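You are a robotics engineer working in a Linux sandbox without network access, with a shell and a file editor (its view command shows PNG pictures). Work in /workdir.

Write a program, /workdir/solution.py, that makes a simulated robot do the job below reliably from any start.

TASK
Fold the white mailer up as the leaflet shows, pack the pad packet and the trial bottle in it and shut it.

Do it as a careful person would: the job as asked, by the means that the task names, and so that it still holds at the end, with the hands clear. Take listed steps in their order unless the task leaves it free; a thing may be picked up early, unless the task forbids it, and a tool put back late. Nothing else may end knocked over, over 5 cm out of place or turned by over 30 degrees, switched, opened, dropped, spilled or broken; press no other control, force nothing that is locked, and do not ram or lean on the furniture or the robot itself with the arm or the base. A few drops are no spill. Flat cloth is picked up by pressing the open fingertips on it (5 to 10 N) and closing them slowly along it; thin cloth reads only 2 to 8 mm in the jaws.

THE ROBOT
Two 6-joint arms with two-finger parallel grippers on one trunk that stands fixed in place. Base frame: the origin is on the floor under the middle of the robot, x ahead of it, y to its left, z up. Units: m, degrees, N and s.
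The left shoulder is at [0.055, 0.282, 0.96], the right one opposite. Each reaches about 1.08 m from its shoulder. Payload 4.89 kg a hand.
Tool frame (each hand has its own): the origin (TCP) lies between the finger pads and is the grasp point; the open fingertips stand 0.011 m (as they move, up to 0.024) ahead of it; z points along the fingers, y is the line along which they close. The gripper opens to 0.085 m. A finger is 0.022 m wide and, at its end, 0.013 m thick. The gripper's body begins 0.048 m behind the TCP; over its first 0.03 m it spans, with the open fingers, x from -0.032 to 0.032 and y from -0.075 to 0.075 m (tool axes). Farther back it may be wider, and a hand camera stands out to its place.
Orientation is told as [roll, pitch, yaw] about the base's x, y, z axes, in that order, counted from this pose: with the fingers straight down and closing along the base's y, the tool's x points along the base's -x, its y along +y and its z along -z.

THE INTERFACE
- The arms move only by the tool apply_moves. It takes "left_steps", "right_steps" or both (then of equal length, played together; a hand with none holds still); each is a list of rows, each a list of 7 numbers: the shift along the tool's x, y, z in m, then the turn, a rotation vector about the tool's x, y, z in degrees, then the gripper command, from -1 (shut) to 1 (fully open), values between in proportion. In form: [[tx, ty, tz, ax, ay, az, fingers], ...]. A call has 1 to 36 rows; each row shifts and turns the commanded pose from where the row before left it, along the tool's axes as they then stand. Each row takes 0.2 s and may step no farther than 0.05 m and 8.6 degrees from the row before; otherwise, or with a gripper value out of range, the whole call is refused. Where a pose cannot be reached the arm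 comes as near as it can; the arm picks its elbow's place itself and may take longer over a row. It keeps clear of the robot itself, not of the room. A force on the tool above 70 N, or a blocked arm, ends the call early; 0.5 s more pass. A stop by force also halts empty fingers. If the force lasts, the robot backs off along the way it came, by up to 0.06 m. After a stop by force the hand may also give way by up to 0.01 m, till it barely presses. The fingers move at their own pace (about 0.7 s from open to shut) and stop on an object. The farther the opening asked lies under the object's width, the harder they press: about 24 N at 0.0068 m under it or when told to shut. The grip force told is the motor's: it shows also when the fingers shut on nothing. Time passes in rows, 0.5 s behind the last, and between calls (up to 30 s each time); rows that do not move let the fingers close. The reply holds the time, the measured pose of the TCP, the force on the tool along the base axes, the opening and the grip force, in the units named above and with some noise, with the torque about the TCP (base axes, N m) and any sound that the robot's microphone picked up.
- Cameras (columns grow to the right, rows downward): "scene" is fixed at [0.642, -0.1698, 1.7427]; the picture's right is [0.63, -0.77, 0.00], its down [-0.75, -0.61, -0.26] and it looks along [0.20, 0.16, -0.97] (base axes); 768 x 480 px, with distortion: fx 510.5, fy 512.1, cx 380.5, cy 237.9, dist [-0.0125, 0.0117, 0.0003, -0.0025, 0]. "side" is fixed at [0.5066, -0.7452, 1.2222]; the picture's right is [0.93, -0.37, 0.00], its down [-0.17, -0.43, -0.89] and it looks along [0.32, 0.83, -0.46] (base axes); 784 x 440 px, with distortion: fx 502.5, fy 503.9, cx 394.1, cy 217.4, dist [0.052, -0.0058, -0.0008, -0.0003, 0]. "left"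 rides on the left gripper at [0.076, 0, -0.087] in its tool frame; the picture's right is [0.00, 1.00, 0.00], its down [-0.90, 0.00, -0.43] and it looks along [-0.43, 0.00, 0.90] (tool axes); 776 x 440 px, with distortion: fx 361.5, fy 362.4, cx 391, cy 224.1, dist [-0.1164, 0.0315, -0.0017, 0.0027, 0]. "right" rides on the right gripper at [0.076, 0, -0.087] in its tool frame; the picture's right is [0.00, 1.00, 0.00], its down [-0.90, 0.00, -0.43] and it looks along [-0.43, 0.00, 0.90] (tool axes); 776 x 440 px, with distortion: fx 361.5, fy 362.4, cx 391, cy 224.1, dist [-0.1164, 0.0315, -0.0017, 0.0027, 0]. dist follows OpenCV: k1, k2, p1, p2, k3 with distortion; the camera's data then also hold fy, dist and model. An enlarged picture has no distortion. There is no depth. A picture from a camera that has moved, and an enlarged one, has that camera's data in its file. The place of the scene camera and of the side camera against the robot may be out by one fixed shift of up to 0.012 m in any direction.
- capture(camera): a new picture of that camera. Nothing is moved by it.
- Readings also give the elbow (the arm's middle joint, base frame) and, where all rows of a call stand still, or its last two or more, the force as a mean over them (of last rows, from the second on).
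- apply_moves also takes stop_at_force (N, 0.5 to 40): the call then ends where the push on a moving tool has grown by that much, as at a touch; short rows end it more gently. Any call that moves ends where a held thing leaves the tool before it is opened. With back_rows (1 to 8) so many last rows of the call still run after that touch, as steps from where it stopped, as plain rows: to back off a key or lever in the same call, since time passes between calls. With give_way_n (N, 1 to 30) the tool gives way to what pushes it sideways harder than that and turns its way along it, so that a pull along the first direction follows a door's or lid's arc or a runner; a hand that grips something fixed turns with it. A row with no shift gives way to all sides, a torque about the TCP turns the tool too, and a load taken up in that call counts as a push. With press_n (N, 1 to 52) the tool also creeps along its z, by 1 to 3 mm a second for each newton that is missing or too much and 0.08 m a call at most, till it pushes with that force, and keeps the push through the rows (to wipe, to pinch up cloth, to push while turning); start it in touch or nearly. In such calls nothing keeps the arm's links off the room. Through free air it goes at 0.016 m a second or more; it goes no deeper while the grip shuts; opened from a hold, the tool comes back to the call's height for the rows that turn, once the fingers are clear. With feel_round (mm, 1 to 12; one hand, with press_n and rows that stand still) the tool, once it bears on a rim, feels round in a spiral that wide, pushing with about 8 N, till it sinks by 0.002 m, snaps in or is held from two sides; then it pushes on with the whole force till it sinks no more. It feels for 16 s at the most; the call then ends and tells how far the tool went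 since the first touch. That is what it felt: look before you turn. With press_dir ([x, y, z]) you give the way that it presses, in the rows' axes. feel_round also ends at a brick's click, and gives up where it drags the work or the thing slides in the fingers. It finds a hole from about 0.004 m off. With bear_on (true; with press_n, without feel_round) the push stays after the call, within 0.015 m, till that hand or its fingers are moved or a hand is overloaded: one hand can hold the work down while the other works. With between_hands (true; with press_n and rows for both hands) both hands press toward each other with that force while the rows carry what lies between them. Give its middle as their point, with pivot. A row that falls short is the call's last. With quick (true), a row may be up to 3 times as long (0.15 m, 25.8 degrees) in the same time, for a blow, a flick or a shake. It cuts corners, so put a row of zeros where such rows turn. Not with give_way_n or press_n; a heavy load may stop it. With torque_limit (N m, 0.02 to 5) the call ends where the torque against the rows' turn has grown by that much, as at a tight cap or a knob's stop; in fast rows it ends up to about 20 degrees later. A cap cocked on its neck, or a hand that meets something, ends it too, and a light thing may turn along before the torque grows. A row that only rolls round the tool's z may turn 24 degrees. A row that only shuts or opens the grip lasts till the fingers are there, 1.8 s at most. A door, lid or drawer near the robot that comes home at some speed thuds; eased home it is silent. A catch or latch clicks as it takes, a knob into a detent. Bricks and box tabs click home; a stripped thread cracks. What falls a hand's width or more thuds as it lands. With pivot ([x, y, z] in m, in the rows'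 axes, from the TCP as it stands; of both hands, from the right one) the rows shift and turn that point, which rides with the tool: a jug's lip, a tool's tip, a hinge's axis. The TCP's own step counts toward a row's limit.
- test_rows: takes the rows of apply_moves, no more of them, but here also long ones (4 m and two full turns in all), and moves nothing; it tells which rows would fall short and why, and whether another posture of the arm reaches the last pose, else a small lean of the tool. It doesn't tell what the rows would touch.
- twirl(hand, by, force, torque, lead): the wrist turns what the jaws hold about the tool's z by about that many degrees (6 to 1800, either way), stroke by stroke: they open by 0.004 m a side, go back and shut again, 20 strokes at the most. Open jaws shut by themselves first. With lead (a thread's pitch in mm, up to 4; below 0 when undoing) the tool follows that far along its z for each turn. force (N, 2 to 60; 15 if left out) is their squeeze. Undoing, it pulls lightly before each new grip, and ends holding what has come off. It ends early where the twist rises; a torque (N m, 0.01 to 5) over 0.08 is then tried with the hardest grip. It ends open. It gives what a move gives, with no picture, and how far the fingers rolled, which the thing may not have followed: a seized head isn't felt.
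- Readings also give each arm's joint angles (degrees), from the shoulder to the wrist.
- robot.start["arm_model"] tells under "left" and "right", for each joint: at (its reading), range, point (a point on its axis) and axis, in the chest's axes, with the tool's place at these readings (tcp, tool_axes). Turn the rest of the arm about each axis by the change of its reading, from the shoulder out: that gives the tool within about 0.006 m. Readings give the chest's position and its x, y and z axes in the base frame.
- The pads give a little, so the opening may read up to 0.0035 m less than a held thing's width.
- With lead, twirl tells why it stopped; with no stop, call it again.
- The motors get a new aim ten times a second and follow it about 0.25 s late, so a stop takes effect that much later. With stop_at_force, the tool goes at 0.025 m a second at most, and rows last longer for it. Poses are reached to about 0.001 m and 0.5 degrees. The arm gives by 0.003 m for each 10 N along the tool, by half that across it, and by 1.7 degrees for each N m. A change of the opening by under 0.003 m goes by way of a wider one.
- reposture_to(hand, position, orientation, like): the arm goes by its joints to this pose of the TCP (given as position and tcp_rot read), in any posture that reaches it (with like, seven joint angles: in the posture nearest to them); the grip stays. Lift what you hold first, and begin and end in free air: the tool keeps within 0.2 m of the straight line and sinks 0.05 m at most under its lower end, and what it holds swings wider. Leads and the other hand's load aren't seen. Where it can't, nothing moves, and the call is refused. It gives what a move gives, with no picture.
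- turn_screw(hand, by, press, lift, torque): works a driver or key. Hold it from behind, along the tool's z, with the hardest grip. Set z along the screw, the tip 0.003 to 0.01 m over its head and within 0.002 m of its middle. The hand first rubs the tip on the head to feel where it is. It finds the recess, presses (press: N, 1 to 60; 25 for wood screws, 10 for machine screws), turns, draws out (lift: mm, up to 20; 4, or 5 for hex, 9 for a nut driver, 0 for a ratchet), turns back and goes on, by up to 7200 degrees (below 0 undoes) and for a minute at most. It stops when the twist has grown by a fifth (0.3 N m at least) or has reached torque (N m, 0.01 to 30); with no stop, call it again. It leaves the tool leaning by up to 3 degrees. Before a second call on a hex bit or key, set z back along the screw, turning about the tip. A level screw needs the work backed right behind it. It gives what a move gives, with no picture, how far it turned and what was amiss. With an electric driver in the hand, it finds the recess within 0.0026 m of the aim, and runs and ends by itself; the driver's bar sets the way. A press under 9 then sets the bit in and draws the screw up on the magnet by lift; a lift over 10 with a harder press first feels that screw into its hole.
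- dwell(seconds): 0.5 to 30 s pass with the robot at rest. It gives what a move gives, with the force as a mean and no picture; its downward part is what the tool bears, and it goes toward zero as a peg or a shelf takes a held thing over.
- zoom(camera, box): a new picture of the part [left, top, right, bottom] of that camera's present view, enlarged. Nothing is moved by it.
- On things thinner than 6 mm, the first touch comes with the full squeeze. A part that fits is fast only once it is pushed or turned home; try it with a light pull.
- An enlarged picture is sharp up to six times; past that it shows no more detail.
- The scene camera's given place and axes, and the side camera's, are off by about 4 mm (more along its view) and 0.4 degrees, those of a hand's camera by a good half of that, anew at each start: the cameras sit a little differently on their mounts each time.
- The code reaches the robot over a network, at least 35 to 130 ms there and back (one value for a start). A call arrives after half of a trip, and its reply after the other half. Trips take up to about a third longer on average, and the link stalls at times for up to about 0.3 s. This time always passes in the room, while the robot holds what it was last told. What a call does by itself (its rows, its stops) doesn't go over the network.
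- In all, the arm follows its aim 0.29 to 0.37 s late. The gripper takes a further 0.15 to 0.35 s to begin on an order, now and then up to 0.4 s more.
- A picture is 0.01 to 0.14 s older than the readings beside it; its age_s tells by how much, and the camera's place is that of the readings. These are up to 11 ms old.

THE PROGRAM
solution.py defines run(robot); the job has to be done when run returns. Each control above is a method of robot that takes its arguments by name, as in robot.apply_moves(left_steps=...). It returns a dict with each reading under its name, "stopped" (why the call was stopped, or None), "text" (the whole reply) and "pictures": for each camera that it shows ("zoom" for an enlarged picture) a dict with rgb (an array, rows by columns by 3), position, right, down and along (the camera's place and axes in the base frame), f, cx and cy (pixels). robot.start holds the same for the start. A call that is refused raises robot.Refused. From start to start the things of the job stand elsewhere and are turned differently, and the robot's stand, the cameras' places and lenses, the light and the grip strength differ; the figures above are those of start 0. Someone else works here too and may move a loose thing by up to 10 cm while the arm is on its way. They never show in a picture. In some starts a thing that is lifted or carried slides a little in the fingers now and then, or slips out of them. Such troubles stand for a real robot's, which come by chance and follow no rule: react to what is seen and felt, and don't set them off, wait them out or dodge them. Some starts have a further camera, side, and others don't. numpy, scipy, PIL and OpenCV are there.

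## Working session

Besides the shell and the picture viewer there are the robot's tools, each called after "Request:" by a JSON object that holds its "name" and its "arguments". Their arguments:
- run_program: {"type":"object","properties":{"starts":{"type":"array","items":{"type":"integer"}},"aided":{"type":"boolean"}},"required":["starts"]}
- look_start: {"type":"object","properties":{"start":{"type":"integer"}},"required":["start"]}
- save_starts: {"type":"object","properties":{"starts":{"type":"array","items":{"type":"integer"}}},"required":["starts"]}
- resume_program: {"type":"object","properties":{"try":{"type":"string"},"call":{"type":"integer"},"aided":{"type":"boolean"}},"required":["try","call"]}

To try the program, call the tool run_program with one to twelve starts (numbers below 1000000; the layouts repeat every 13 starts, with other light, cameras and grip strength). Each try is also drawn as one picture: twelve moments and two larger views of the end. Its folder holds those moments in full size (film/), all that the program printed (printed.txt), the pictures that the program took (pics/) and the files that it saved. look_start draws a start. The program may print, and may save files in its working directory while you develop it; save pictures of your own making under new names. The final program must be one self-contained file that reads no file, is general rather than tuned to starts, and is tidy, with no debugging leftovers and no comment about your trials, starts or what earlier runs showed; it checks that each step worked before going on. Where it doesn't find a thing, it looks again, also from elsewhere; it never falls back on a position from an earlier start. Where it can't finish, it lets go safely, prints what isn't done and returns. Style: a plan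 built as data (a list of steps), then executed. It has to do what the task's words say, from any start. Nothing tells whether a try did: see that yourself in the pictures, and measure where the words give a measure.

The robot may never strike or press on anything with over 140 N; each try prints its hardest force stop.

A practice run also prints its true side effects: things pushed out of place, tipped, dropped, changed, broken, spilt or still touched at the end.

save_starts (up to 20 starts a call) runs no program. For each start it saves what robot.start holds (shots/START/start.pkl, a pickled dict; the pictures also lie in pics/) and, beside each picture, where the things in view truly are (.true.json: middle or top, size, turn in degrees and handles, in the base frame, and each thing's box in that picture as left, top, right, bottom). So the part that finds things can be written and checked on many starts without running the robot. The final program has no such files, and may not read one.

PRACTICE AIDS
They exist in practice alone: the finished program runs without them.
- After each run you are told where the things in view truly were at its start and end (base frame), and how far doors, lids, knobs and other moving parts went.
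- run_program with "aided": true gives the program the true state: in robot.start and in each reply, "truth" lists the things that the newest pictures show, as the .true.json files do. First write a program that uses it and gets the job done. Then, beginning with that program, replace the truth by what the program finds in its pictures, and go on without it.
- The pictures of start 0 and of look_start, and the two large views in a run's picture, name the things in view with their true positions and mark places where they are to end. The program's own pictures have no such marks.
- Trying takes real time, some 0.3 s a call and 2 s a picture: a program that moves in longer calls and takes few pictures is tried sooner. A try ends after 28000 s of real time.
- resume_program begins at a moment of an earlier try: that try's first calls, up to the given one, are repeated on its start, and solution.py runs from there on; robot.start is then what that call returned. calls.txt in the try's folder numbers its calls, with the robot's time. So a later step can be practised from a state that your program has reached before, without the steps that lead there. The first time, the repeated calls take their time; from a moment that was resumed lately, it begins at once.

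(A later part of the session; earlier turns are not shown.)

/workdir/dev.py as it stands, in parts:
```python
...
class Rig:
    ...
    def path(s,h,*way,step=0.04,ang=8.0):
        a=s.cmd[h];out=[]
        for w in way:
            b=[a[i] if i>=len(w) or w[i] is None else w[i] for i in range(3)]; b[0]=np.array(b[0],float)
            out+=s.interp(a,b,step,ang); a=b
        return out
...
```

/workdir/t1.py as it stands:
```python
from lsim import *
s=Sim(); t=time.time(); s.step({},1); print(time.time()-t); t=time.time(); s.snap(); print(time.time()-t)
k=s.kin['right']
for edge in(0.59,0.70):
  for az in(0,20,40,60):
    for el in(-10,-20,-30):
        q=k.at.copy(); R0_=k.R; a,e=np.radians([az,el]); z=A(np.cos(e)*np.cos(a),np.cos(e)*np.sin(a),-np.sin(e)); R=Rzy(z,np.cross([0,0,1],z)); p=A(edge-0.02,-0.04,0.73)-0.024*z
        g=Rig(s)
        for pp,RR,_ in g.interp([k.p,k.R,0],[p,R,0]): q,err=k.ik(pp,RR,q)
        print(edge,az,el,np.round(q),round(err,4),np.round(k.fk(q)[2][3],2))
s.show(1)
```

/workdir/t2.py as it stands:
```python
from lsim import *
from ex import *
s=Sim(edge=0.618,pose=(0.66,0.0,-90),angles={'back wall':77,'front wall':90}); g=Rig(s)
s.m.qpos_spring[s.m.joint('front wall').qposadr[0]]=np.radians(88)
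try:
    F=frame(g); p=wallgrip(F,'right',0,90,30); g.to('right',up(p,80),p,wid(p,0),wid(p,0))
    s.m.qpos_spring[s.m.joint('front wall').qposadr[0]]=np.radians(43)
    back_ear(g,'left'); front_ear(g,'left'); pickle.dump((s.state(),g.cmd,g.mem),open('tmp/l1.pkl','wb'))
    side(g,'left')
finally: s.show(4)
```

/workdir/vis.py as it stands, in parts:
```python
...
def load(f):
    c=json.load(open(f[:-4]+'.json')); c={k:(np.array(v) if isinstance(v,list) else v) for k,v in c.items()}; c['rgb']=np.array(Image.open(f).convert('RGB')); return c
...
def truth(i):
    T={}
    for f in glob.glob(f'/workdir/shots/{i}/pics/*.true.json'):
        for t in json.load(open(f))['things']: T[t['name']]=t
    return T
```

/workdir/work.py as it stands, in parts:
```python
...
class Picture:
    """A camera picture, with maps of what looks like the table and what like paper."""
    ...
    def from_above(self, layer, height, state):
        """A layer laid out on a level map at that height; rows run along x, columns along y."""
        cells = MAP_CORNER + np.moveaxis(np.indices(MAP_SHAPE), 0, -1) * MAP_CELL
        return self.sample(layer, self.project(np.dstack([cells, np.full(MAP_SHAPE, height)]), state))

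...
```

```bash
cd /workdir && for r in 024 026 030 033 035 039 041; do echo "=== $r"; cat runs/${r}_*/solution.py; echo ---; cat runs/${r}_*/printed.txt | cut -c1-220 | head -60; done
```

```text
=== 024
import sys; sys.path.insert(0,'/workdir')
from ex import *
def run(robot):
    g=Rig(robot); g.sync('left'); g.cmd['left'][2]=0
    F=g.mem['F']; g.mem['cam']='side'
    V=lambda t:(g.look(['left'],t),print('    ',np.round(F.M.T@g.F('left')),g.last['left_width'],np.round(F.L(g.meas('left')[0]),1)))
    for i in range(5):
        g.go('left',up(g.cmd['left'],-2.5),step=0.001); V('dn%d'%i)
    c=g.cmd['left']
    g.go('left',wid(c,14),wid(c,14),wid(c,14)); V('open')
    g.go('left',wid(c,30),wid(c,30),up(wid(c,30),120)); V('let go')
    g.look(['right','side','scene'])
---
dn0 #61 [0.613, 0.108, 0.741] -88.0 1 Bw=82 Fw=90 LBe=90 LFe=90 Liw=117 Llidwg=1 Low=90 Lwt=63
     [ 1. -2.  4.] 0.0061 [-82.1  -2.7  53. ]
dn1 #63 [0.613, 0.107, 0.741] -88.0 1 Bw=82 Fw=90 LBe=90 LFe=90 Liw=117 Llidwg=1 Low=90 Lwt=63
     [-1. -2. 12.] 0.0061 [-82.   -2.5  53. ]
dn2 #65 [0.613, 0.107, 0.741] -88.0 1 Bw=82 Fw=90 LBe=90 LFe=90 Liw=117 Llidwg=1 Low=90 Lwt=63
     [ 1. -1. 16.] 0.0061 [-82.   -2.6  53. ]
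dn3 #67 [0.613, 0.107, 0.741] -88.0 1 Bw=82 Fw=90 LBe=90 LFe=90 Liw=117 Llidwg=1 Low=90 Lwt=63
     [-0.  1. 22.] 0.0061 [-81.9  -2.6  52.8]
dn4 #69 [0.613, 0.107, 0.741] -88.0 0 Bw=82 Fw=90 LBe=90 LFe=90 Liw=117 Llidwg=1 Low=90 Lwt=63
     [-2. -7. 29.] 0.0061 [-81.8  -2.3  52.5]
open #71 [0.613, 0.107, 0.741] -88.0 0 Bw=82 Fw=90 LBe=90 LFe=90 Liw=114 Llidwg=1 Low=90 Lwt=59
     [ 0. -1.  0.] 0.0143 [-81.7  -2.2  51.6]
let go #73 [0.612, 0.107, 0.741] -88.0 0 Bw=82 Fw=90 LFe=87 Liw=70 Llidwg=1 Lwt=35 lid=1
     [ 0.  1. -0.] 0.0304 [-85.   -5.6 160.4]
 #76 [0.612, 0.107, 0.741] -88.0 0 Bw=82 Fw=90 LFe=87 Liw=70 Llidwg=1 Lwt=35 lid=1
=== 026
import sys; sys.path.insert(0,'/workdir')
from ex import *
def run(robot):
    g=Rig(robot)

    roll(g); g.mark('rolled')
    g.look(['side','scene']); frame(g)
    back_ear(g,'left'); front_ear(g,'left'); g.mark('ears')
    shift(g,'right',0,-45); g.look(['side','scene']); frame(g); g.mem['cam']='scene'
    side(g,'left'); g.mark('side')
---
pinched z#11 [0.66, 0.108, 0.741] -88.0 0 Fw=19
      F [0 0 0] [1 1 2] w 0.0002 0.0021
top z#17 [0.755, 0.114, 0.775] -88.0 150 Bw=144 Fw=-62 lid=5 RBe=-2 Row=-4
      F [0 0 0] [0 2 8] w 0.0002 0.0021
held z#18 [0.754, 0.114, 0.775] -89.0 151 Bw=144 Fw=-63 lid=6 RBe=-2 Row=-4
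      F [0 0 0] [0 2 8] w 0.0002 0.0021
held z#19 [0.753, 0.114, 0.775] -88.0 151 Bw=144 Fw=-64 lid=6 RBe=-2 Row=-3
      F [0 0 0] [0 2 8] w 0.0002 0.0021
down z#22 [0.656, 0.11, 0.741] -88.0 0 Bw=68 Fw=90 Low=1 Row=1
      F [ 0  2 -1] [ 1 -1  7] w 0.0002 0.0021
down force 6.3
MARK rolled t=103.3
 #26 [0.656, 0.11, 0.741] -88.0 0 Bw=68 Fw=90 Low=1 Row=1
b ear0 z#28 [0.656, 0.111, 0.741] -88.0 0 Bw=68 Fw=90 Row=1
      F [-1  1  0] [-1  0  4] w 0.0002 0.0021
b ear90 z#30 [0.656, 0.11, 0.741] -88.0 0 Bw=89 Fw=90 LBe=90
      F [-2  1 -1] [-1 -1  3] w 0.0002 0.0021
b ear z#32 [0.656, 0.11, 0.741] -88.0 0 Bw=78 Fw=90 LBe=160
      F [-1  0  0] [0 0 3] w 0.0002 0.0021
nudged z#37 [0.656, 0.111, 0.741] -88.0 0 Bw=85 Fw=90 Llidwg=1 lid=1
      F [-1  0  0] [0 0 3] w 0.0002 0.0021
f ear z#40 [0.655, 0.11, 0.741] -88.0 0 Bw=85 Fw=90 LBe=83 LFe=165 Llidwg=1 lid=1
      F [-1  1  0] [1 0 3] w 0.0002 0.0021
MARK ears t=134.8
 #45 [0.612, 0.109, 0.742] -88.0 2 Bw=84 Fw=92 LBe=83 LFe=85 Llidwg=1 lid=1
s30 z#50 [0.612, 0.108, 0.741] -88.0 1 Bw=84 Fw=91 LBe=83 LFe=87 Liw=7 Llidwg=1 Low=32 Lwt=8
      F [0 0 0] [1 0 5] w 0.0002 0.0021
s50 z#52 [0.611, 0.108, 0.742] -88.0 2 Bw=83 Fw=92 LBe=83 LFe=89 Liw=6 Llidwg=1 Low=57 Lwt=6
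      F [1 0 0] [ 1 -1  4] w 0.0566 0.0021
caught z#54 [0.611, 0.108, 0.742] -88.0 2 Bw=82 Fw=92 LBe=90 LFe=90 Liw=13 Llidwg=1 Low=90 Lwt=32 lid=1
      F [-1  0  0] [1 0 4] w 0.057 0.0021
flat z#56 [0.611, 0.108, 0.741] -88.0 1 Bw=82 Fw=91 LBe=90 LFe=90 Liw=24 Llidwg=1 Low=89 Lwt=76 lid=1
      F [-1  1  1] [1 0 4] w 0.042 0.0021
down z#58 [0.611, 0.108, 0.741] -88.0 1 Bw=82 Fw=91 LBe=90 LFe=90 Liw=97 Llidwg=1 Low=90 Lwt=78
      F [3 1 4] [ 0 -1  5] w 0.0112 0.0021
squeezed z#60 [0.611, 0.109, 0.741] -88.0 1 Bw=83 Fw=91 LBe=90 LFe=90 Liw=109 Llidwg=1 Low=90 Lwt=71
      F [ 0 -1  3] [0 0 5] w 0.0063 0.0021
let go z#62 [0.611, 0.109, 0.742] -88.0 2 Bw=83 Fw=92 LBe=83 Liw=59 Llidwg=1 Lwt=43 lid=1
      F [-1  0  0] [-1  0  3] w 0.0301 0.0021
MARK side t=166.3
=== 030
import sys; sys.path.insert(0,'/workdir')
from ex import *
def run(robot):
    g=Rig(robot)
    side2(g,'left'); side3(g,'left'); g.look(['scene','left']); frame(g); g.mem['cam']='side'
    swap(g,'right','left'); g.mark('swapped'); frame(g)
    back_ear(g,'right',nudge=False); front_ear(g,'right'); g.mark('ears')
    side1(g,'right'); side2(g,'right'); side3(g,'right'); g.mark('tray'); g.look(['scene','side','right'])
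---
creased #55 [0.611, 0.108, 0.741] -88.0 2 Bw=83 Fw=91 LBe=90 LFe=90 Liw=57 Llidwg=1 Low=89 Lwt=88 lid=1
      [-3. -0. -0.] 0.0189
open #57 [0.612, 0.108, 0.742] -88.0 2 Bw=84 Fw=91 LBe=89 LFe=89 Liw=65 Llidwg=1 Low=89 Lwt=80 lid=1
      [-1.  1.  3.] 0.0241
closed #59 [0.612, 0.108, 0.742] -88.0 2 Bw=84 Fw=91 LBe=90 LFe=90 Liw=108 Llidwg=1 Low=90 Lwt=72
      [0. 0. 0.] 0.0065 11.6 [-83.   -4.8  63.9]
  NOTE 60 heard : click, click
slid #61 [0.612, 0.108, 0.741] -88.0 0 Bw=84 Fw=90 LBe=90 LFe=90 Liw=91 Llidwg=1 Low=90 Lwt=89
      [-1.  1. 18.] 0.0066 12.3 [-83.   -2.4  52. ]
let go #63 [0.611, 0.108, 0.741] -88.0 1 Bw=84 Fw=91 Liw=91 Llidwg=1 Low=90 Lwt=88 lid=1
      [-0.  1.  0.] 0.024 0.1 [-86.2  -5.5 163.7]
 #65 [0.611, 0.108, 0.741] -88.0 1 Bw=84 Fw=91 Liw=91 Llidwg=1 Low=90 Lwt=88 lid=1
both z#69 [0.611, 0.109, 0.741] -88.0 1 Bw=84 Fw=91 LBe=89 LFe=90 Liw=91 Low=90 Lwt=88
      F [ 0  0 -1] [0 0 5] w 0.0019 0.0022
swapped z#72 [0.611, 0.109, 0.741] -88.0 1 Bw=84 Fw=91 LBe=89 LFe=90 Liw=91 Llidwg=1 Low=90 Lwt=88 lid=1
      F [0 0 0] [0 0 0] w 0.0019 0.03
MARK swapped t=180.6
b ear0 z#75 [0.611, 0.109, 0.741] -88.0 1 Bw=84 Fw=91 LBe=89 LFe=90 Liw=91 Low=90 Lwt=88
      F [1 0 0] [0 0 0] w 0.0019 0.0
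b ear90 z#77 [0.611, 0.109, 0.741] -88.0 1 Fw=91 LBe=89 LFe=90 Liw=91 Low=90 Lwt=88 RBe=91
      F [0 1 1] [1 0 1] w 0.0019 0.0
b ear z#79 [0.611, 0.109, 0.741] -88.0 1 Bw=84 Fw=90 LBe=89 LFe=90 Liw=91 Low=90 Lwt=88 RBe=164
      F [0 2 0] [0 1 1] w 0.0019 0.0
f ear z#83 [0.611, 0.109, 0.741] -88.0 1 Bw=84 Fw=90 LBe=89 LFe=90 Liw=91 Low=90 Lwt=88 RBe=85 RFe=164
      F [-1 -1  0] [0 0 0] w 0.0019 0.0
MARK ears t=204.9
caught z#92 [0.611, 0.109, 0.741] -88.0 1 Fw=90 LBe=89 LFe=90 Liw=92 Low=90 Lwt=88 RBe=90 RFe=90 Riw=13 Row=90 Rwt=33
      F [-1  0  2] [2 0 1] w 0.0019 0.0558
  (left the tool, row 8/17)
creased #95 [0.611, 0.11, 0.741] -88.0 0 Fw=90 LBe=89 LFe=90 Liw=92 Low=90 Lwt=88 RBe=90 RFe=90 Riw=50 Row=90 Rwt=94
      [-1. -0.  2.] 0.0181
open #97 [0.611, 0.11, 0.741] -88.0 0 Fw=90 LBe=89 LFe=90 Liw=92 Low=90 Lwt=88 RBe=90 RFe=90 Riw=50 Row=90 Rwt=94
      [ 1. -0.  2.] 0.0239
closed #99 [0.611, 0.109, 0.741] -88.0 0 Fw=90 LBe=89 LFe=90 Liw=92 Low=90 Lwt=88 RBe=89 RFe=90 Riw=78 Row=89 Rwt=90
      [-4. -1.  3.] 0.0118 19.6 [82.  -3.9 62.6]
slid #101 [0.611, 0.109, 0.741] -88.0 0 Fw=90 LBe=89 LFe=90 Liw=92 Low=90 Lwt=88 RBe=89 RFe=90 Riw=78 Row=89 Rwt=90
      [ 1. -8. 36.] 0.0126 20.9 [81.6 -3.4 59.6]
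let go #103 [0.611, 0.11, 0.741] -88.0 0 Bw=84 Fw=90 LBe=89 LFe=90 Liw=92 Low=90 Lwt=88 lid=1 Riw=44 Rwt=53
      [0. 0. 1.] 0.0243 0.0 [ 83.9  -2.8 163.6]
MARK tray t=237.3
 #107 [0.611, 0.11, 0.741] -88.0 0 Bw=84 Fw=90 LBe=89 LFe=90 Liw=92 Low=90 Lwt=88 lid=1 Riw=44 Rwt=53
=== 033
import sys; sys.path.insert(0,'/workdir')
from ex import *
def run(robot):
    g=Rig(robot)
    side1(g,'right'); side2(g,'right'); 
    g.go('right',[g.cmd['right'][0]+A(0,-0.15,0.05)]); shift(g,'left',0,100); see(g,'shifted')
    c=wid(g.cmd['left'],30); g.go('left',c); g.go('left',back(c,70),[c[0]+A(0,0.15,0.15)]); g.look(['scene','side','right']); frame(g); g.mark('tray')
---
caught z#92 [0.612, 0.11, 0.741] -88.0 0 Fw=90 LBe=89 Liw=92 Low=90 Lwt=88 lid=1 RBe=90 RFe=90 Riw=13 Row=90 Rwt=34
      F [-1  0  2] [2 1 0] w 0.0022 0.0557
flat #94 [0.612, 0.11, 0.741] -88.0 0 Bw=84 Fw=90 LBe=89 Liw=92 Low=90 Lwt=88 RBe=89 RFe=90 Riw=9 Row=90 Rwt=83
      [0. 1. 0.] 0.0355 1.1 [81.8 -3.6 76.2]
down #96 [0.612, 0.11, 0.741] -88.0 0 Bw=84 Fw=90 LBe=89 Liw=92 Low=90 Lwt=88 RBe=90 RFe=90 Riw=45 Row=90 Rwt=92
      [ 1. -0.  1.] 0.0244 0.9 [73.4 -3.6 68. ]
low #98 [0.612, 0.11, 0.741] -88.0 0 Bw=84 Fw=90 LBe=89 Liw=92 Low=90 Lwt=88 RBe=90 RFe=90 Riw=60 Row=90 Rwt=92
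      [ 3. -1.  3.] 0.0301 2.3 [70.6 -3.6 40.2]
closed #100 [0.612, 0.11, 0.741] -88.0 0 Bw=84 Fw=90 LBe=89 Liw=92 Low=90 Lwt=88 RBe=90 RFe=90 Riw=106 Row=90 Rwt=74
      [1. 1. 4.] 0.0065 12.0 [82.9 -3.3 40.3]
  NOTE 101 heard : click, click
slid #102 [0.612, 0.11, 0.741] -88.0 0 Bw=84 Fw=90 LBe=89 Liw=92 Low=90 Lwt=88 RBe=90 RFe=90 Riw=92 Row=90 Rwt=89
      [ 7. -1. 21.] 0.0065 15.2 [82.5 -2.6 32.3]
let go #104 [0.612, 0.109, 0.741] -88.0 0 Fw=90 LBe=89 LFe=90 Liw=92 Low=90 Lwt=88 RBe=89 RFe=90 Riw=92 Row=90 Rwt=88
      [-1.  1.  0.] 0.0236 0.0 [ 81.5  -1.2 109. ]
pressed #107 [0.612, 0.109, 0.741] -88.0 0 Fw=90 LBe=89 Liw=92 Low=90 Lwt=88 lid=1 RBe=90 RFe=90 Riw=92 Row=90 Rwt=88
      [ 1. -1.  8.] 0.0 23.2 [78.6 -9.5 89.3]
done #109 [0.612, 0.109, 0.741] -88.0 0 Fw=90 LBe=89 LFe=90 Liw=92 Low=90 Lwt=88 lid=1 RFe=90 Riw=92 Row=90 Rwt=88
      [ 0. -1. -0.] 0.0 22.9 [ 82.   -8.7 150.4]
shifted z#112 [0.711, 0.113, 0.741] -88.0 0 Bw=84 Fw=90 LBe=89 LFe=90 Liw=92 Llidwg=1 Low=90 Lwt=88 lid=1 RFe=90 Riw=92 Rwt=88
      F [ 1 -2  6] [0 0 0] w 0.0022 0.0
 #117 [0.711, 0.113, 0.741] -88.0 0 LBe=89 LFe=90 Liw=92 Llidwg=1 Low=90 Lwt=88 lid=1 RFe=90 Riw=92 Row=90 Rwt=88
MARK tray t=254.3
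=== 035
import sys; sys.path.insert(0,'/workdir')
from ex import *
def run(robot):
    g=Rig(robot); g.mem['cam']='side'; g.mem['tray']=1
    pack(g,'left','pad packet',-34,4,55); pack(g,'right','trial bottle',37,3.5,46); frame(g); g.mark('packed')
    clamp(g,'right'); flap(g,'left'); wing(g,'left'); hold(g,'left'); release(g,'right',50,110); wing(g,'right'); release(g,'left',30,60); g.look(['scene','side']); frame(g); g.mark('creased')
    wings_in(g); g.look(['scene','side']); frame(g); g.mark('wings')
    tuck(g,'right')
---
held 0.0551 [ 0.3  0.5 -0.7]
None
in z#126 [0.712, 0.115, 0.741] -88.0 0 Bw=84 Fw=90 lid=1
      F [0 1 2] [0 0 0] w 0.0551 0.0002
 #129 [0.712, 0.115, 0.741] -88.0 0 Llidwg=1
pad packet [-37.87215294   4.32435336  11.        ] 2.0
held 0.0458 [-0.5 -0.8  0.1]
None
in z#137 [0.712, 0.115, 0.741] -88.0 0 Bw=84 Fw=90 lid=1
      F [ 0 -1  0] [0 0 4] w 0.0613 0.0458
 #140 [0.712, 0.115, 0.741] -88.0 0 Llidwg=1
trial bottle [36.22236625  5.73935391 12.        ] 2.0
MARK packed t=292.3
clamp z#145 [0.713, 0.114, 0.741] -87.0 0 Bw=84 Fw=90 Llidwg=1 lid=1
      F [0 0 1] [-1  0  0] w 0.0614 0.0021
flap z#148 [0.712, 0.114, 0.741] -87.0 0 Bw=84 Llidwg=1 lid=1 Rlidwg=1 tuck=134
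      F [ 0 -1  2] [0 0 0] w 0.0 0.0021
wing z#152 [0.712, 0.114, 0.741] -87.0 0 Llidwg=126 lid=1 Rlidwg=1 tuck=70
      F [-1 -1  0] [ 2 -1  0] w 0.0 0.0021
hold z#158 [0.713, 0.117, 0.741] -88.0 0 Bw=84 Fw=89 Llidwg=65 lid=1 tuck=70
      F [3 1 0] [-3 -1  0] w 0.0068 0.0021
wing z#162 [0.713, 0.119, 0.742] -87.0 0 Fw=89 Llidwg=65 lid=2 Rlidwg=121 tuck=70
      F [0 0 0] [1 0 0] w 0.0068 0.0
 #166 [0.714, 0.118, 0.741] -88.0 0 Fw=89 Llidwg=65 lid=1 Rlidwg=62 tuck=70
MARK creased t=348.2
wings z#172 [0.713, 0.118, 0.741] -87.0 0 Llidwg=95 lid=1 Rlidwg=96 tuck=70
      F [-1  1  1] [1 1 0] w 0.0 0.0
68 z#174 [0.713, 0.118, 0.741] -87.0 0 Llidwg=93 lid=1 Rlidwg=92 tuck=70
      F [-1 -1  1] [-1  0  0] w 0.0 0.0
low z#176 [0.713, 0.118, 0.741] -87.0 0 Fw=89 Llidwg=65 Rlidwg=62
      F [0 0 0] [0 0 0] w 0.0 0.0
free z#179 [0.713, 0.118, 0.741] -87.0 0 Llidwg=65 Rlidwg=62 tuck=70
      F [ 0 -1  1] [0 0 0] w 0.0 0.0
 #181 [0.713, 0.118, 0.741] -87.0 0 Llidwg=65 Rlidwg=62 tuck=70
MARK wings t=366.9
Traceback (most recent call last):
  File "solution.py", line 8, in run
    tuck(g,'right')
    ~~~~^^^^^^^^^^^
  File "/workdir/ex.py", line 164, in tuck
    g.to(h,back(a,70)); g.go(h,a,step=0.02); see(g,'ridge',at=(0,0,100))
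    ~~~~^^^^^^^^^^^^^^
  File "/workdir/dev.py", line 110, in to
    def to(s,h,*way,**kw): return s.play(**{h:s.trip(h,*way)},**kw)
                                              ~~~~~~^^^^^^^^
  File "/workdir/dev.py", line 103, in trip
    qb=k.solve(b[0],b[1]); n=max(1,int(np.ceil(np.linalg.norm(b[0]-a[0])/step)))
  File "/workdir/dev.py", line 143, in solve
    raise RuntimeError('no ik %s %s'%(p,np.round(q)))
RuntimeError: no ik [0.72186554 0.1084509  0.9534889 ] [ 28.  78.   2.  53.  84. -66.]
=== 039
import sys; sys.path.insert(0,'/workdir')
from ex import *
def run(robot):
    g=Rig(robot); g.look(['scene']); frame(g)
    hold(g,'left'); wing(g,'right',115); grab_lid(g,'right'); release(g,'left',30,70); g.go('left',[g.cmd['left'][0]+A(0,0.1,0.15)]); g.mark('grabbed')
    flap(g,'left',115); g.mark('flap')
    shut(g)
---
 #142 [0.712, 0.115, 0.741] -88.0 0 Llidwg=1 lid=1
hold z#147 [0.711, 0.117, 0.741] -88.0 0 Bw=84 Fw=90 Llidwg=1 lid=1
      F [0 0 0] [0 0 0] w 0.0067 0.0522
wing z#150 [0.712, 0.118, 0.742] -88.0 1 Fw=90 Llidwg=1 lid=4 Rlidwg=112
      F [-2  1  0] [2 1 0] w 0.0067 0.0004
deep z#154 [0.712, 0.118, 0.741] -88.0 0 Fw=90 Llidwg=1 lid=2 Rlidwg=120
      F [-2  0  0] [1 0 0] w 0.0067 0.036
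pinch z#157 [0.712, 0.118, 0.741] -87.0 0 Fw=89 Llidwg=1 lid=2 Rlidwg=172
      F [-1  1  0] [0 0 2] w 0.0067 0.0047
MARK grabbed t=323.6
flap z#163 [0.708, 0.113, 0.741] -83.0 0 Bw=84 Llidwg=1 lid=2 Rlidwg=172 tuck=112
      F [0 1 3] [1 0 1] w 0.0 0.0047
MARK flap t=334.9
wing z#168 [0.705, 0.109, 0.741] -81.0 0 Llidwg=96 Rlidwg=172 tuck=58
      F [-6 -1  0] [ 7 -1  0] w 0.0 0.0047
b68 z#170 [0.705, 0.113, 0.741] -83.0 0 Llidwg=108 lid=26 Rlidwg=172 tuck=58
      F [-4  0  1] [5 0 0] w 0.0 0.0047
b45 z#172 [0.703, 0.118, 0.741] -84.0 0 Llidwg=113 lid=49 Rlidwg=172 tuck=58
      F [-2  0  1] [2 0 0] w 0.0 0.0047
wing free z#175 [0.703, 0.118, 0.741] -84.0 0 Bw=84 Llidwg=88 lid=49 Rlidwg=172 tuck=58
      F [-1  0  0] [ 2 -1  2] w 0.0 0.0047
MARK 45 t=352.1
flap z#179 [0.705, 0.119, 0.741] -85.0 0 Bw=84 Fw=89 Llidwg=88 lid=50 Rlidwg=172 tuck=126
      F [-1 -3  2] [ 1  2 -1] w 0.0 0.0047
27 z#181 [0.71, 0.12, 0.741] -86.0 0 Fw=89 Llidwg=88 lid=69 Rlidwg=172 tuck=118
      F [ 0 -2  0] [1 1 1] w 0.0 0.0047
27 z#182 [0.71, 0.12, 0.741] -86.0 0 Fw=89 Llidwg=88 lid=69 Rlidwg=172 tuck=118
      F [ 0 -2  0] [1 1 1] w 0.0 0.0047
flap free z#184 [0.709, 0.12, 0.741] -86.0 0 Bw=84 Fw=89 Llidwg=88 lid=69 Rlidwg=172 tuck=98
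      F [0 0 0] [1 0 1] w 0.0 0.0047
MARK 27 t=368.2
let go z#191 [0.709, 0.119, 0.741] -86.0 0 Bw=84 Fw=89 Llidwg=88 lid=69 Rlidwg=103 tuck=98
      F [-1  0  1] [ 0 -1  0] w 0.0 0.0114
None
pressed z#193 [0.706, 0.12, 0.741] -86.0 0 Bw=84 Fw=89 Llidwg=89 lid=96 Rlidwg=103 tuck=82
      F [1 0 1] [0 0 0] w 0.0 0.0114
shut z#195 [0.706, 0.12, 0.741] -86.0 0 Bw=84 Fw=89 Llidwg=89 lid=96 Rlidwg=103 tuck=82
      F [0 0 0] [0 1 1] w 0.0 0.0114
10s z#196 [0.706, 0.12, 0.741] -86.0 0 Bw=84 Fw=89 Llidwg=89 lid=96 Rlidwg=103 tuck=82
      F [0 0 0] [0 1 1] w 0.0 0.0114
end z#197 [0.706, 0.12, 0.741] -86.0 0 Bw=84 Fw=89 Llidwg=89 lid=96 Rlidwg=103 tuck=82
      F [0 0 0] [0 1 1] w 0.0 0.0114
=== 041
import sys; sys.path.insert(0,'/workdir')
from ex import *
def run(robot):
    g=Rig(robot); g.mem['tray']=0
    for h in SG: g.sync(h); g.cmd[h][2]=0
    g.look(['scene','left']); F=frame(g)
    P=lambda h,v,z=52:F.P((0,SG[h]*v,z),(-SG[h]*0.5,0,-1),(0,SG[h],0))
    g.to('left',up(P('left',80),70),P('left',80)); g.to('right',up(g.cmd['right'],80),up(P('right',85),70),P('right',85))
    g.go('left',P('left',65.5),step=0.004)
    for v in(72,70,68,66,64,62,75):
        g.go('right',P('right',v),step=0.003); g.r.dwell(seconds=0.5); g.take(g.r.dwell(seconds=0.5)); f=[np.round(F.M.T@g.F(h),1) for h in SG]
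        g.look(['right']); print(v,f,g.T['white mailer back wall']['now'],g.T['white mailer front wall']['now'],'white mailer back wall' in g.fresh)
    both(g,[P('left',80),back(P('left',80),200)],[P('right',80),back(P('right',80),200)])
    g.r.dwell(seconds=10); g.look(['scene','right']); print(g.T['white mailer back wall']['now']); see(g,'end')
---
 #184 [0.707, 0.12, 0.741] -86.0 0 Bw=84 Fw=89 Liw=92 Llidwg=89 Low=90 Lwt=87 lid=97 RBe=89 RFe=90 Riw=91 Rlidwg=103 Row=90 Rwt=89 tuck=82
 #189 [0.708, 0.12, 0.741] -87.0 0 Bw=84 Fw=89 LFe=90 Liw=92 Llidwg=89 Low=90 Lwt=87 lid=97 RBe=89 RFe=90 Riw=91 Rlidwg=103 Rwt=89 tuck=82
72 [array([-0.1, -0.8,  0.4]), array([ 0.5, -0.1, -0.3])] 84.3 88.9 True
 #191 [0.708, 0.12, 0.741] -87.0 0 Bw=84 Fw=89 LFe=90 Liw=92 Llidwg=89 Low=90 Lwt=87 lid=97 RBe=89 RFe=90 Riw=91 Rlidwg=103 Rwt=89 tuck=82
70 [array([ 0.6, -0.3, -0.5]), array([-0.2,  0.4, -0.1])] 84.3 88.9 True
 #193 [0.708, 0.12, 0.741] -87.0 0 Bw=85 Fw=89 LBe=89 LFe=90 Liw=92 Llidwg=89 Low=90 Lwt=87 lid=96 RBe=89 Riw=91 Rlidwg=103 Rwt=89 tuck=83
68 [array([ 0.4, -1.8,  0.4]), array([-0.1,  2.1,  1.1])] 85.2 88.9 True
 #195 [0.708, 0.12, 0.741] -87.0 0 Bw=87 Fw=89 LFe=90 Liw=92 Llidwg=89 Low=90 Lwt=87 lid=94 RBe=90 Riw=91 Rlidwg=103 Row=90 Rwt=89 tuck=85
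66 [array([-0.7, -1.5, -0.2]), array([1.8, 2.2, 0.4])] 86.9 88.9 True
 #197 [0.708, 0.12, 0.741] -86.0 0 Bw=89 Fw=89 LFe=90 Liw=92 Llidwg=89 Low=90 Lwt=87 lid=92 RBe=90 Riw=91 Rlidwg=103 Row=90 Rwt=89 tuck=88
64 [array([-0.6, -2.9,  0.1]), array([1.4, 1.7, 1.8])] 89.4 88.9 True
 #199 [0.707, 0.12, 0.741] -86.0 0 Bw=90 Fw=89 LFe=90 Liw=92 Llidwg=89 Low=90 Lwt=87 lid=90 RBe=90 Riw=91 Rlidwg=103 Row=90 Rwt=89 tuck=89
62 [array([-0.8, -3.4,  0.4]), array([-0.8,  4.1,  0.5])] 90.5 89.0 True
 #201 [0.708, 0.12, 0.741] -87.0 0 Bw=90 Fw=89 LFe=90 Liw=92 Llidwg=89 Low=90 Lwt=87 lid=90 RBe=90 RFe=90 Riw=91 Rlidwg=103 Rwt=89 tuck=89
75 [array([-0.2,  0.4,  0.4]), array([0.2, 0.3, 0.2])] 90.5 89.0 True
 #204 [0.708, 0.12, 0.741] -87.0 0 Bw=90 Fw=89 LFe=90 Liw=92 Llidwg=89 Low=90 Lwt=87 lid=90 RBe=90 Riw=91 Rlidwg=103 Row=90 Rwt=89 tuck=89
90.5
end z#205 [0.708, 0.12, 0.741] -87.0 0 Bw=90 Fw=89 LFe=90 Liw=92 Llidwg=89 Low=90 Lwt=87 lid=90 RBe=90 Riw=91 Rlidwg=103 Row=90 Rwt=89 tuck=89
      F [1 0 0] [0 0 0] w 0.0002 0.0
```

```bash
cd /workdir && cat tmp/t1.py tmp/t2.py vis.py mont.py; ls shots/4 shots/4/pics; cat shots/4/pics/000_scene.true.json | python3 -m json.tool | head -120
```

```text
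import sys,time; sys.path.insert(0,'/workdir')
from work import *
import vis,pickle
for i in range(int(sys.argv[1]),int(sys.argv[2])):
    T=vis.truth(i); m=T['white mailer']; st=pickle.load(open(f'shots/{i}/start.pkl','rb')); t=time.time()
    P=[Picture(c,st['pictures'][c]) for c in('scene','left','right')]
    s=search_blank(P,{'z':740}); t1=time.time()
    e=lambda s:np.round([s['x']-m['centre'][0]*1000,s['y']-m['centre'][1]*1000,wrap(s['yaw']-m['yaw'])],1)
    sp={'x':20,'y':20,'yaw':5,'z':5}
    for c,(a,b) in(('scene',(8,.4)),('left',(2,.25)),('right',(2,.25))): sp.update({(c,k):a if k<3 else b for k in range(6)})
    f,q=fit_mailer(P,s,sp,(16,8,4,2))
    print(i,e(s),e(f),'z %.1f q %.2f'%(f['z'],q),'t %.1f %.1f'%(t1-t,time.time()-t1),[round(fit_mailer([p],f,{'x':1e-3},(2,))[1],2) for p in P])
import sys,time; sys.path.insert(0,'/workdir')
from work import *
import vis,pickle,collections
E=[];res=collections.defaultdict(list)
for i in range(33):
    T=vis.truth(i); m=T['white mailer']; st=pickle.load(open(f'shots/{i}/start.pkl','rb'))
    P=[Picture(c,st['pictures'][c]) for c in('scene','left','right')]
    s=dict(x=m['centre'][0]*1000,y=m['centre'][1]*1000,yaw=m['yaw'],z=740)
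    sp={'x':20,'y':20,'yaw':5,'z':5}
    for c,(a,b) in(('scene',(8,.4)),('left',(2,.25)),('right',(2,.25))): sp.update({(c,k):a if k<3 else b for k in range(6)})
    f,q=fit_mailer(P,s,sp,(16,8,4,2)); E.append([f[k]-s[k] for k in('x','y','z','yaw')])
    for p in P[1:]:
        idx,ed,n,ok=match_outline(p,f,3); pts,out=rim_points(p,place_panels(f))
        a=p.project(pts[idx],f); k=((p.project(pts[idx]+out[idx],f)-a)*n).sum(1); d=((ed-a)*n).sum(1)/k
        for j,x,o,kk in zip(idx,d,ok,k):
            if o and kk>0.6: res[j].append(x)
print(np.mean(E,0),np.std(E,0))
L=np.concatenate([RIMS[n][0] for n in PANELS]); N=np.concatenate([RIMS[n][1] for n in PANELS])
last=None
for j in sorted(res):
    if len(res[j])<5 or 'left' in RIM_OWNER[j]: continue
    key=(RIM_OWNER[j],tuple(np.round(N[j][:2],2)))
    if key!=last: print('\n',key[0],np.array(key[1]),np.round(L[j][:2]),end=': '); last=key
    print('%.1f'%np.median(res[j]),end=' ')
import numpy as np, cv2, json, pickle, glob
from PIL import Image
def load(f):
    c=json.load(open(f[:-4]+'.json')); c={k:(np.array(v) if isinstance(v,list) else v) for k,v in c.items()}; c['rgb']=np.array(Image.open(f).convert('RGB')); return c
def project(c,P):
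    d=P-c['position']; z=d@c['along']; z=np.where(z>1e-3,z,np.nan)
    x=d@c['right']/z; y=d@c['down']/z
    if 'dist' in c:
        k1,k2,p1,p2,k3=c['dist']; r=x*x+y*y; s=1+r*(k1+r*(k2+r*k3))
        x,y=x*s+2*p1*x*y+p2*(r+2*x*x),y*s+p1*(r+2*y*y)+2*p2*x*y
    return np.stack([c['cx']+c['f']*x,c['cy']+c.get('fy',c['f'])*y],-1)
def rect(c,o,eu,ev,w,h,res):
    U,V=np.meshgrid((np.arange(w)-(w-1)/2)*res,((h-1)/2-np.arange(h))*res)
    q=np.nan_to_num(project(c,o+U[...,None]*eu+V[...,None]*ev),nan=-9).astype(np.float32)
    return cv2.remap(c['rgb'],q[...,0],q[...,1],cv2.INTER_LINEAR)
def truth(i):
    T={}
    for f in glob.glob(f'/workdir/shots/{i}/pics/*.true.json'):
        for t in json.load(open(f))['things']: T[t['name']]=t
    return T
import sys,glob,os
from PIL import Image,ImageDraw
# usage: mont.py [rundir|last] pattern cols width [from to]
run=sys.argv[1]
if run.startswith('last'): run=sorted(glob.glob('/workdir/runs/*'),key=lambda p:int(os.path.basename(p).split('_')[0]))[-1-int(run[4:] or 0)]
elif run.isdigit(): run=glob.glob('/workdir/runs/%03d_*'%int(run))[0]
pat=sys.argv[2]; cols=int(sys.argv[3]); w=int(sys.argv[4])
fs=sorted(glob.glob(run+'/'+pat+'.png'))
if len(sys.argv)>5: fs=fs[int(sys.argv[5]):int(sys.argv[6]) if len(sys.argv)>6 else None]
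if not fs: Image.new('RGB',(8,8)).save('/workdir/tmp/m.png'); sys.exit('no pictures')
ims=[Image.open(f).convert('RGB') for f in fs]
ims=[m.resize((w,int(m.height*w/m.width)),Image.LANCZOS) for m in ims]
h=max(m.height for m in ims)
W=Image.new('RGB',(w*cols,h*((len(ims)+cols-1)//cols)))
for i,m in enumerate(ims):
    ImageDraw.Draw(m).text((3,3),os.path.basename(fs[i])[:-4],fill=(255,255,0)); W.paste(m,((i%cols)*w,(i//cols)*h))
W.save('/workdir/tmp/m.png'); print(run,len(ims),W.size)
shots/4:
pics
start.pkl

shots/4/pics:
000_left.json
000_left.png
000_left.true.json
000_right.json
000_right.png
000_right.true.json
000_scene.json
000_scene.png
000_scene.true.json
000_side.json
000_side.png
000_side.true.json
{
    "time_s": 0.0,
    "things": [
        {
            "name": "white mailer",
            "centre": [
                0.749,
                0.106,
                0.741
            ],
            "size": [
                0.171,
                0.107,
                0.002
            ],
            "yaw": -92.0,
            "tilt": 0,
            "foot_top_z": [
                0.74,
                0.742
            ],
            "box": [
                307,
                221,
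                397,
                324
            ]
        },
        {
            "name": "pad packet",
            "centre": [
                0.916,
                0.352,
                0.749
            ],
            "size": [
                0.08,
                0.055,
                0.019
            ],
            "yaw": -1.0,
            "tilt": 0,
            "foot_top_z": [
                0.74,
                0.759
            ],
            "box": [
                187,
                332,
                241,
                378
            ]
        },
        {
            "name": "white mailer inside",
            "top": [
                0.753,
                0.106,
                0.742
            ],
            "size": [
                0.132,
                0.081
            ],
            "yaw": -92.0
        },
        {
            "name": "trial bottle",
            "centre": [
                0.661,
                -0.228,
                0.75
            ],
            "size": [
                0.095,
                0.046,
                0.02
            ],
            "yaw": -73.0,
            "tilt": 0,
            "foot_top_z": [
                0.74,
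                0.76
            ],
            "box": [
                447,
                116,
                473,
                163
            ]
        },
        {
            "name": "white mailer right front ear",
            "centre": [
                0.662,
                0.002,
                0.741
            ],
            "handles": [
                [
                    0.665,
                    -0.016,
                    0.741
                ]
            ],
            "moves": "turns",
            "axis": [
                -1.0,
                0.03,
                0.0
            ],
            "pivot": [
                0.66,
                0.026,
                0.741
            ],
            "now": -0.0,
            "shut_open": [
                90.0,
                0.0
```

```bash
cd /workdir && cat > tmp/lay.py <<'E'
import sys; sys.path.insert(0,'/workdir')
from work import *
import vis,pickle
from PIL import Image
ims=[]
for i in range(13):
    T=vis.truth(i); st=pickle.load(open(f'shots/{i}/start.pkl','rb'))
    p=Picture('scene',st['pictures']['scene'])
    m=np.dstack([p.from_above(np.asarray(p.data['rgb'][...,k],np.float32),740,{}) for k in range(3)]).astype(np.uint8)
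    ims.append(cv2.resize(m[::-1,::-1],None,fx=.6,fy=.6,interpolation=cv2.INTER_AREA))
    print(i,[(n[:6],np.round(np.array(t['centre'][:2])*1000).astype(int).tolist(),t['yaw']) for n,t in T.items() if 'size' in t and 'centre' in t])
ims+= [ims[0]*0]*3
Image.fromarray(np.vstack([np.hstack(ims[r*4:r*4+4]) for r in range(4)])).save('tmp/m.png')
E
python3 tmp/lay.py
```

```text
0 [('white ', [729, -36], -55.0), ('pad pa', [857, 331], 96.0), ('trial ', [777, -314], 146.0)]
1 [('white ', [768, -103], -130.0), ('pad pa', [708, 136], 163.0), ('trial ', [752, -415], -88.0)]
2 [('white ', [828, -17], 51.0), ('pad pa', [726, 370], -160.0), ('trial ', [856, -351], 33.0)]
3 [('white ', [757, -59], -69.0), ('pad pa', [810, 250], -168.0), ('trial ', [771, -324], -167.0)]
4 [('white ', [749, 106], -92.0), ('pad pa', [916, 352], -1.0), ('trial ', [661, -228], -73.0)]
5 [('white ', [802, -90], 42.0), ('pad pa', [775, 238], -36.0), ('trial ', [985, -239], -35.0)]
6 [('white ', [787, 79], -67.0), ('pad pa', [725, 424], 166.0), ('trial ', [794, -194], -30.0)]
7 [('white ', [730, -14], -75.0), ('pad pa', [825, 251], -54.0), ('trial ', [737, -279], 171.0)]
8 [('white ', [748, -65], -50.0), ('pad pa', [857, 282], 23.0), ('trial ', [779, -390], -33.0)]
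9 [('white ', [786, -57], -117.0), ('pad pa', [783, 223], -80.0), ('trial ', [825, -472], 46.0)]
10 [('white ', [854, -95], 80.0), ('pad pa', [965, 397], 86.0), ('trial ', [800, -430], 179.0)]
11 [('white ', [741, 19], -62.0), ('pad pa', [691, 314], 68.0), ('trial ', [739, -337], -176.0)]
12 [('white ', [801, -44], -2.0), ('pad pa', [707, 445], 67.0), ('trial ', [753, -217], -82.0)]
```

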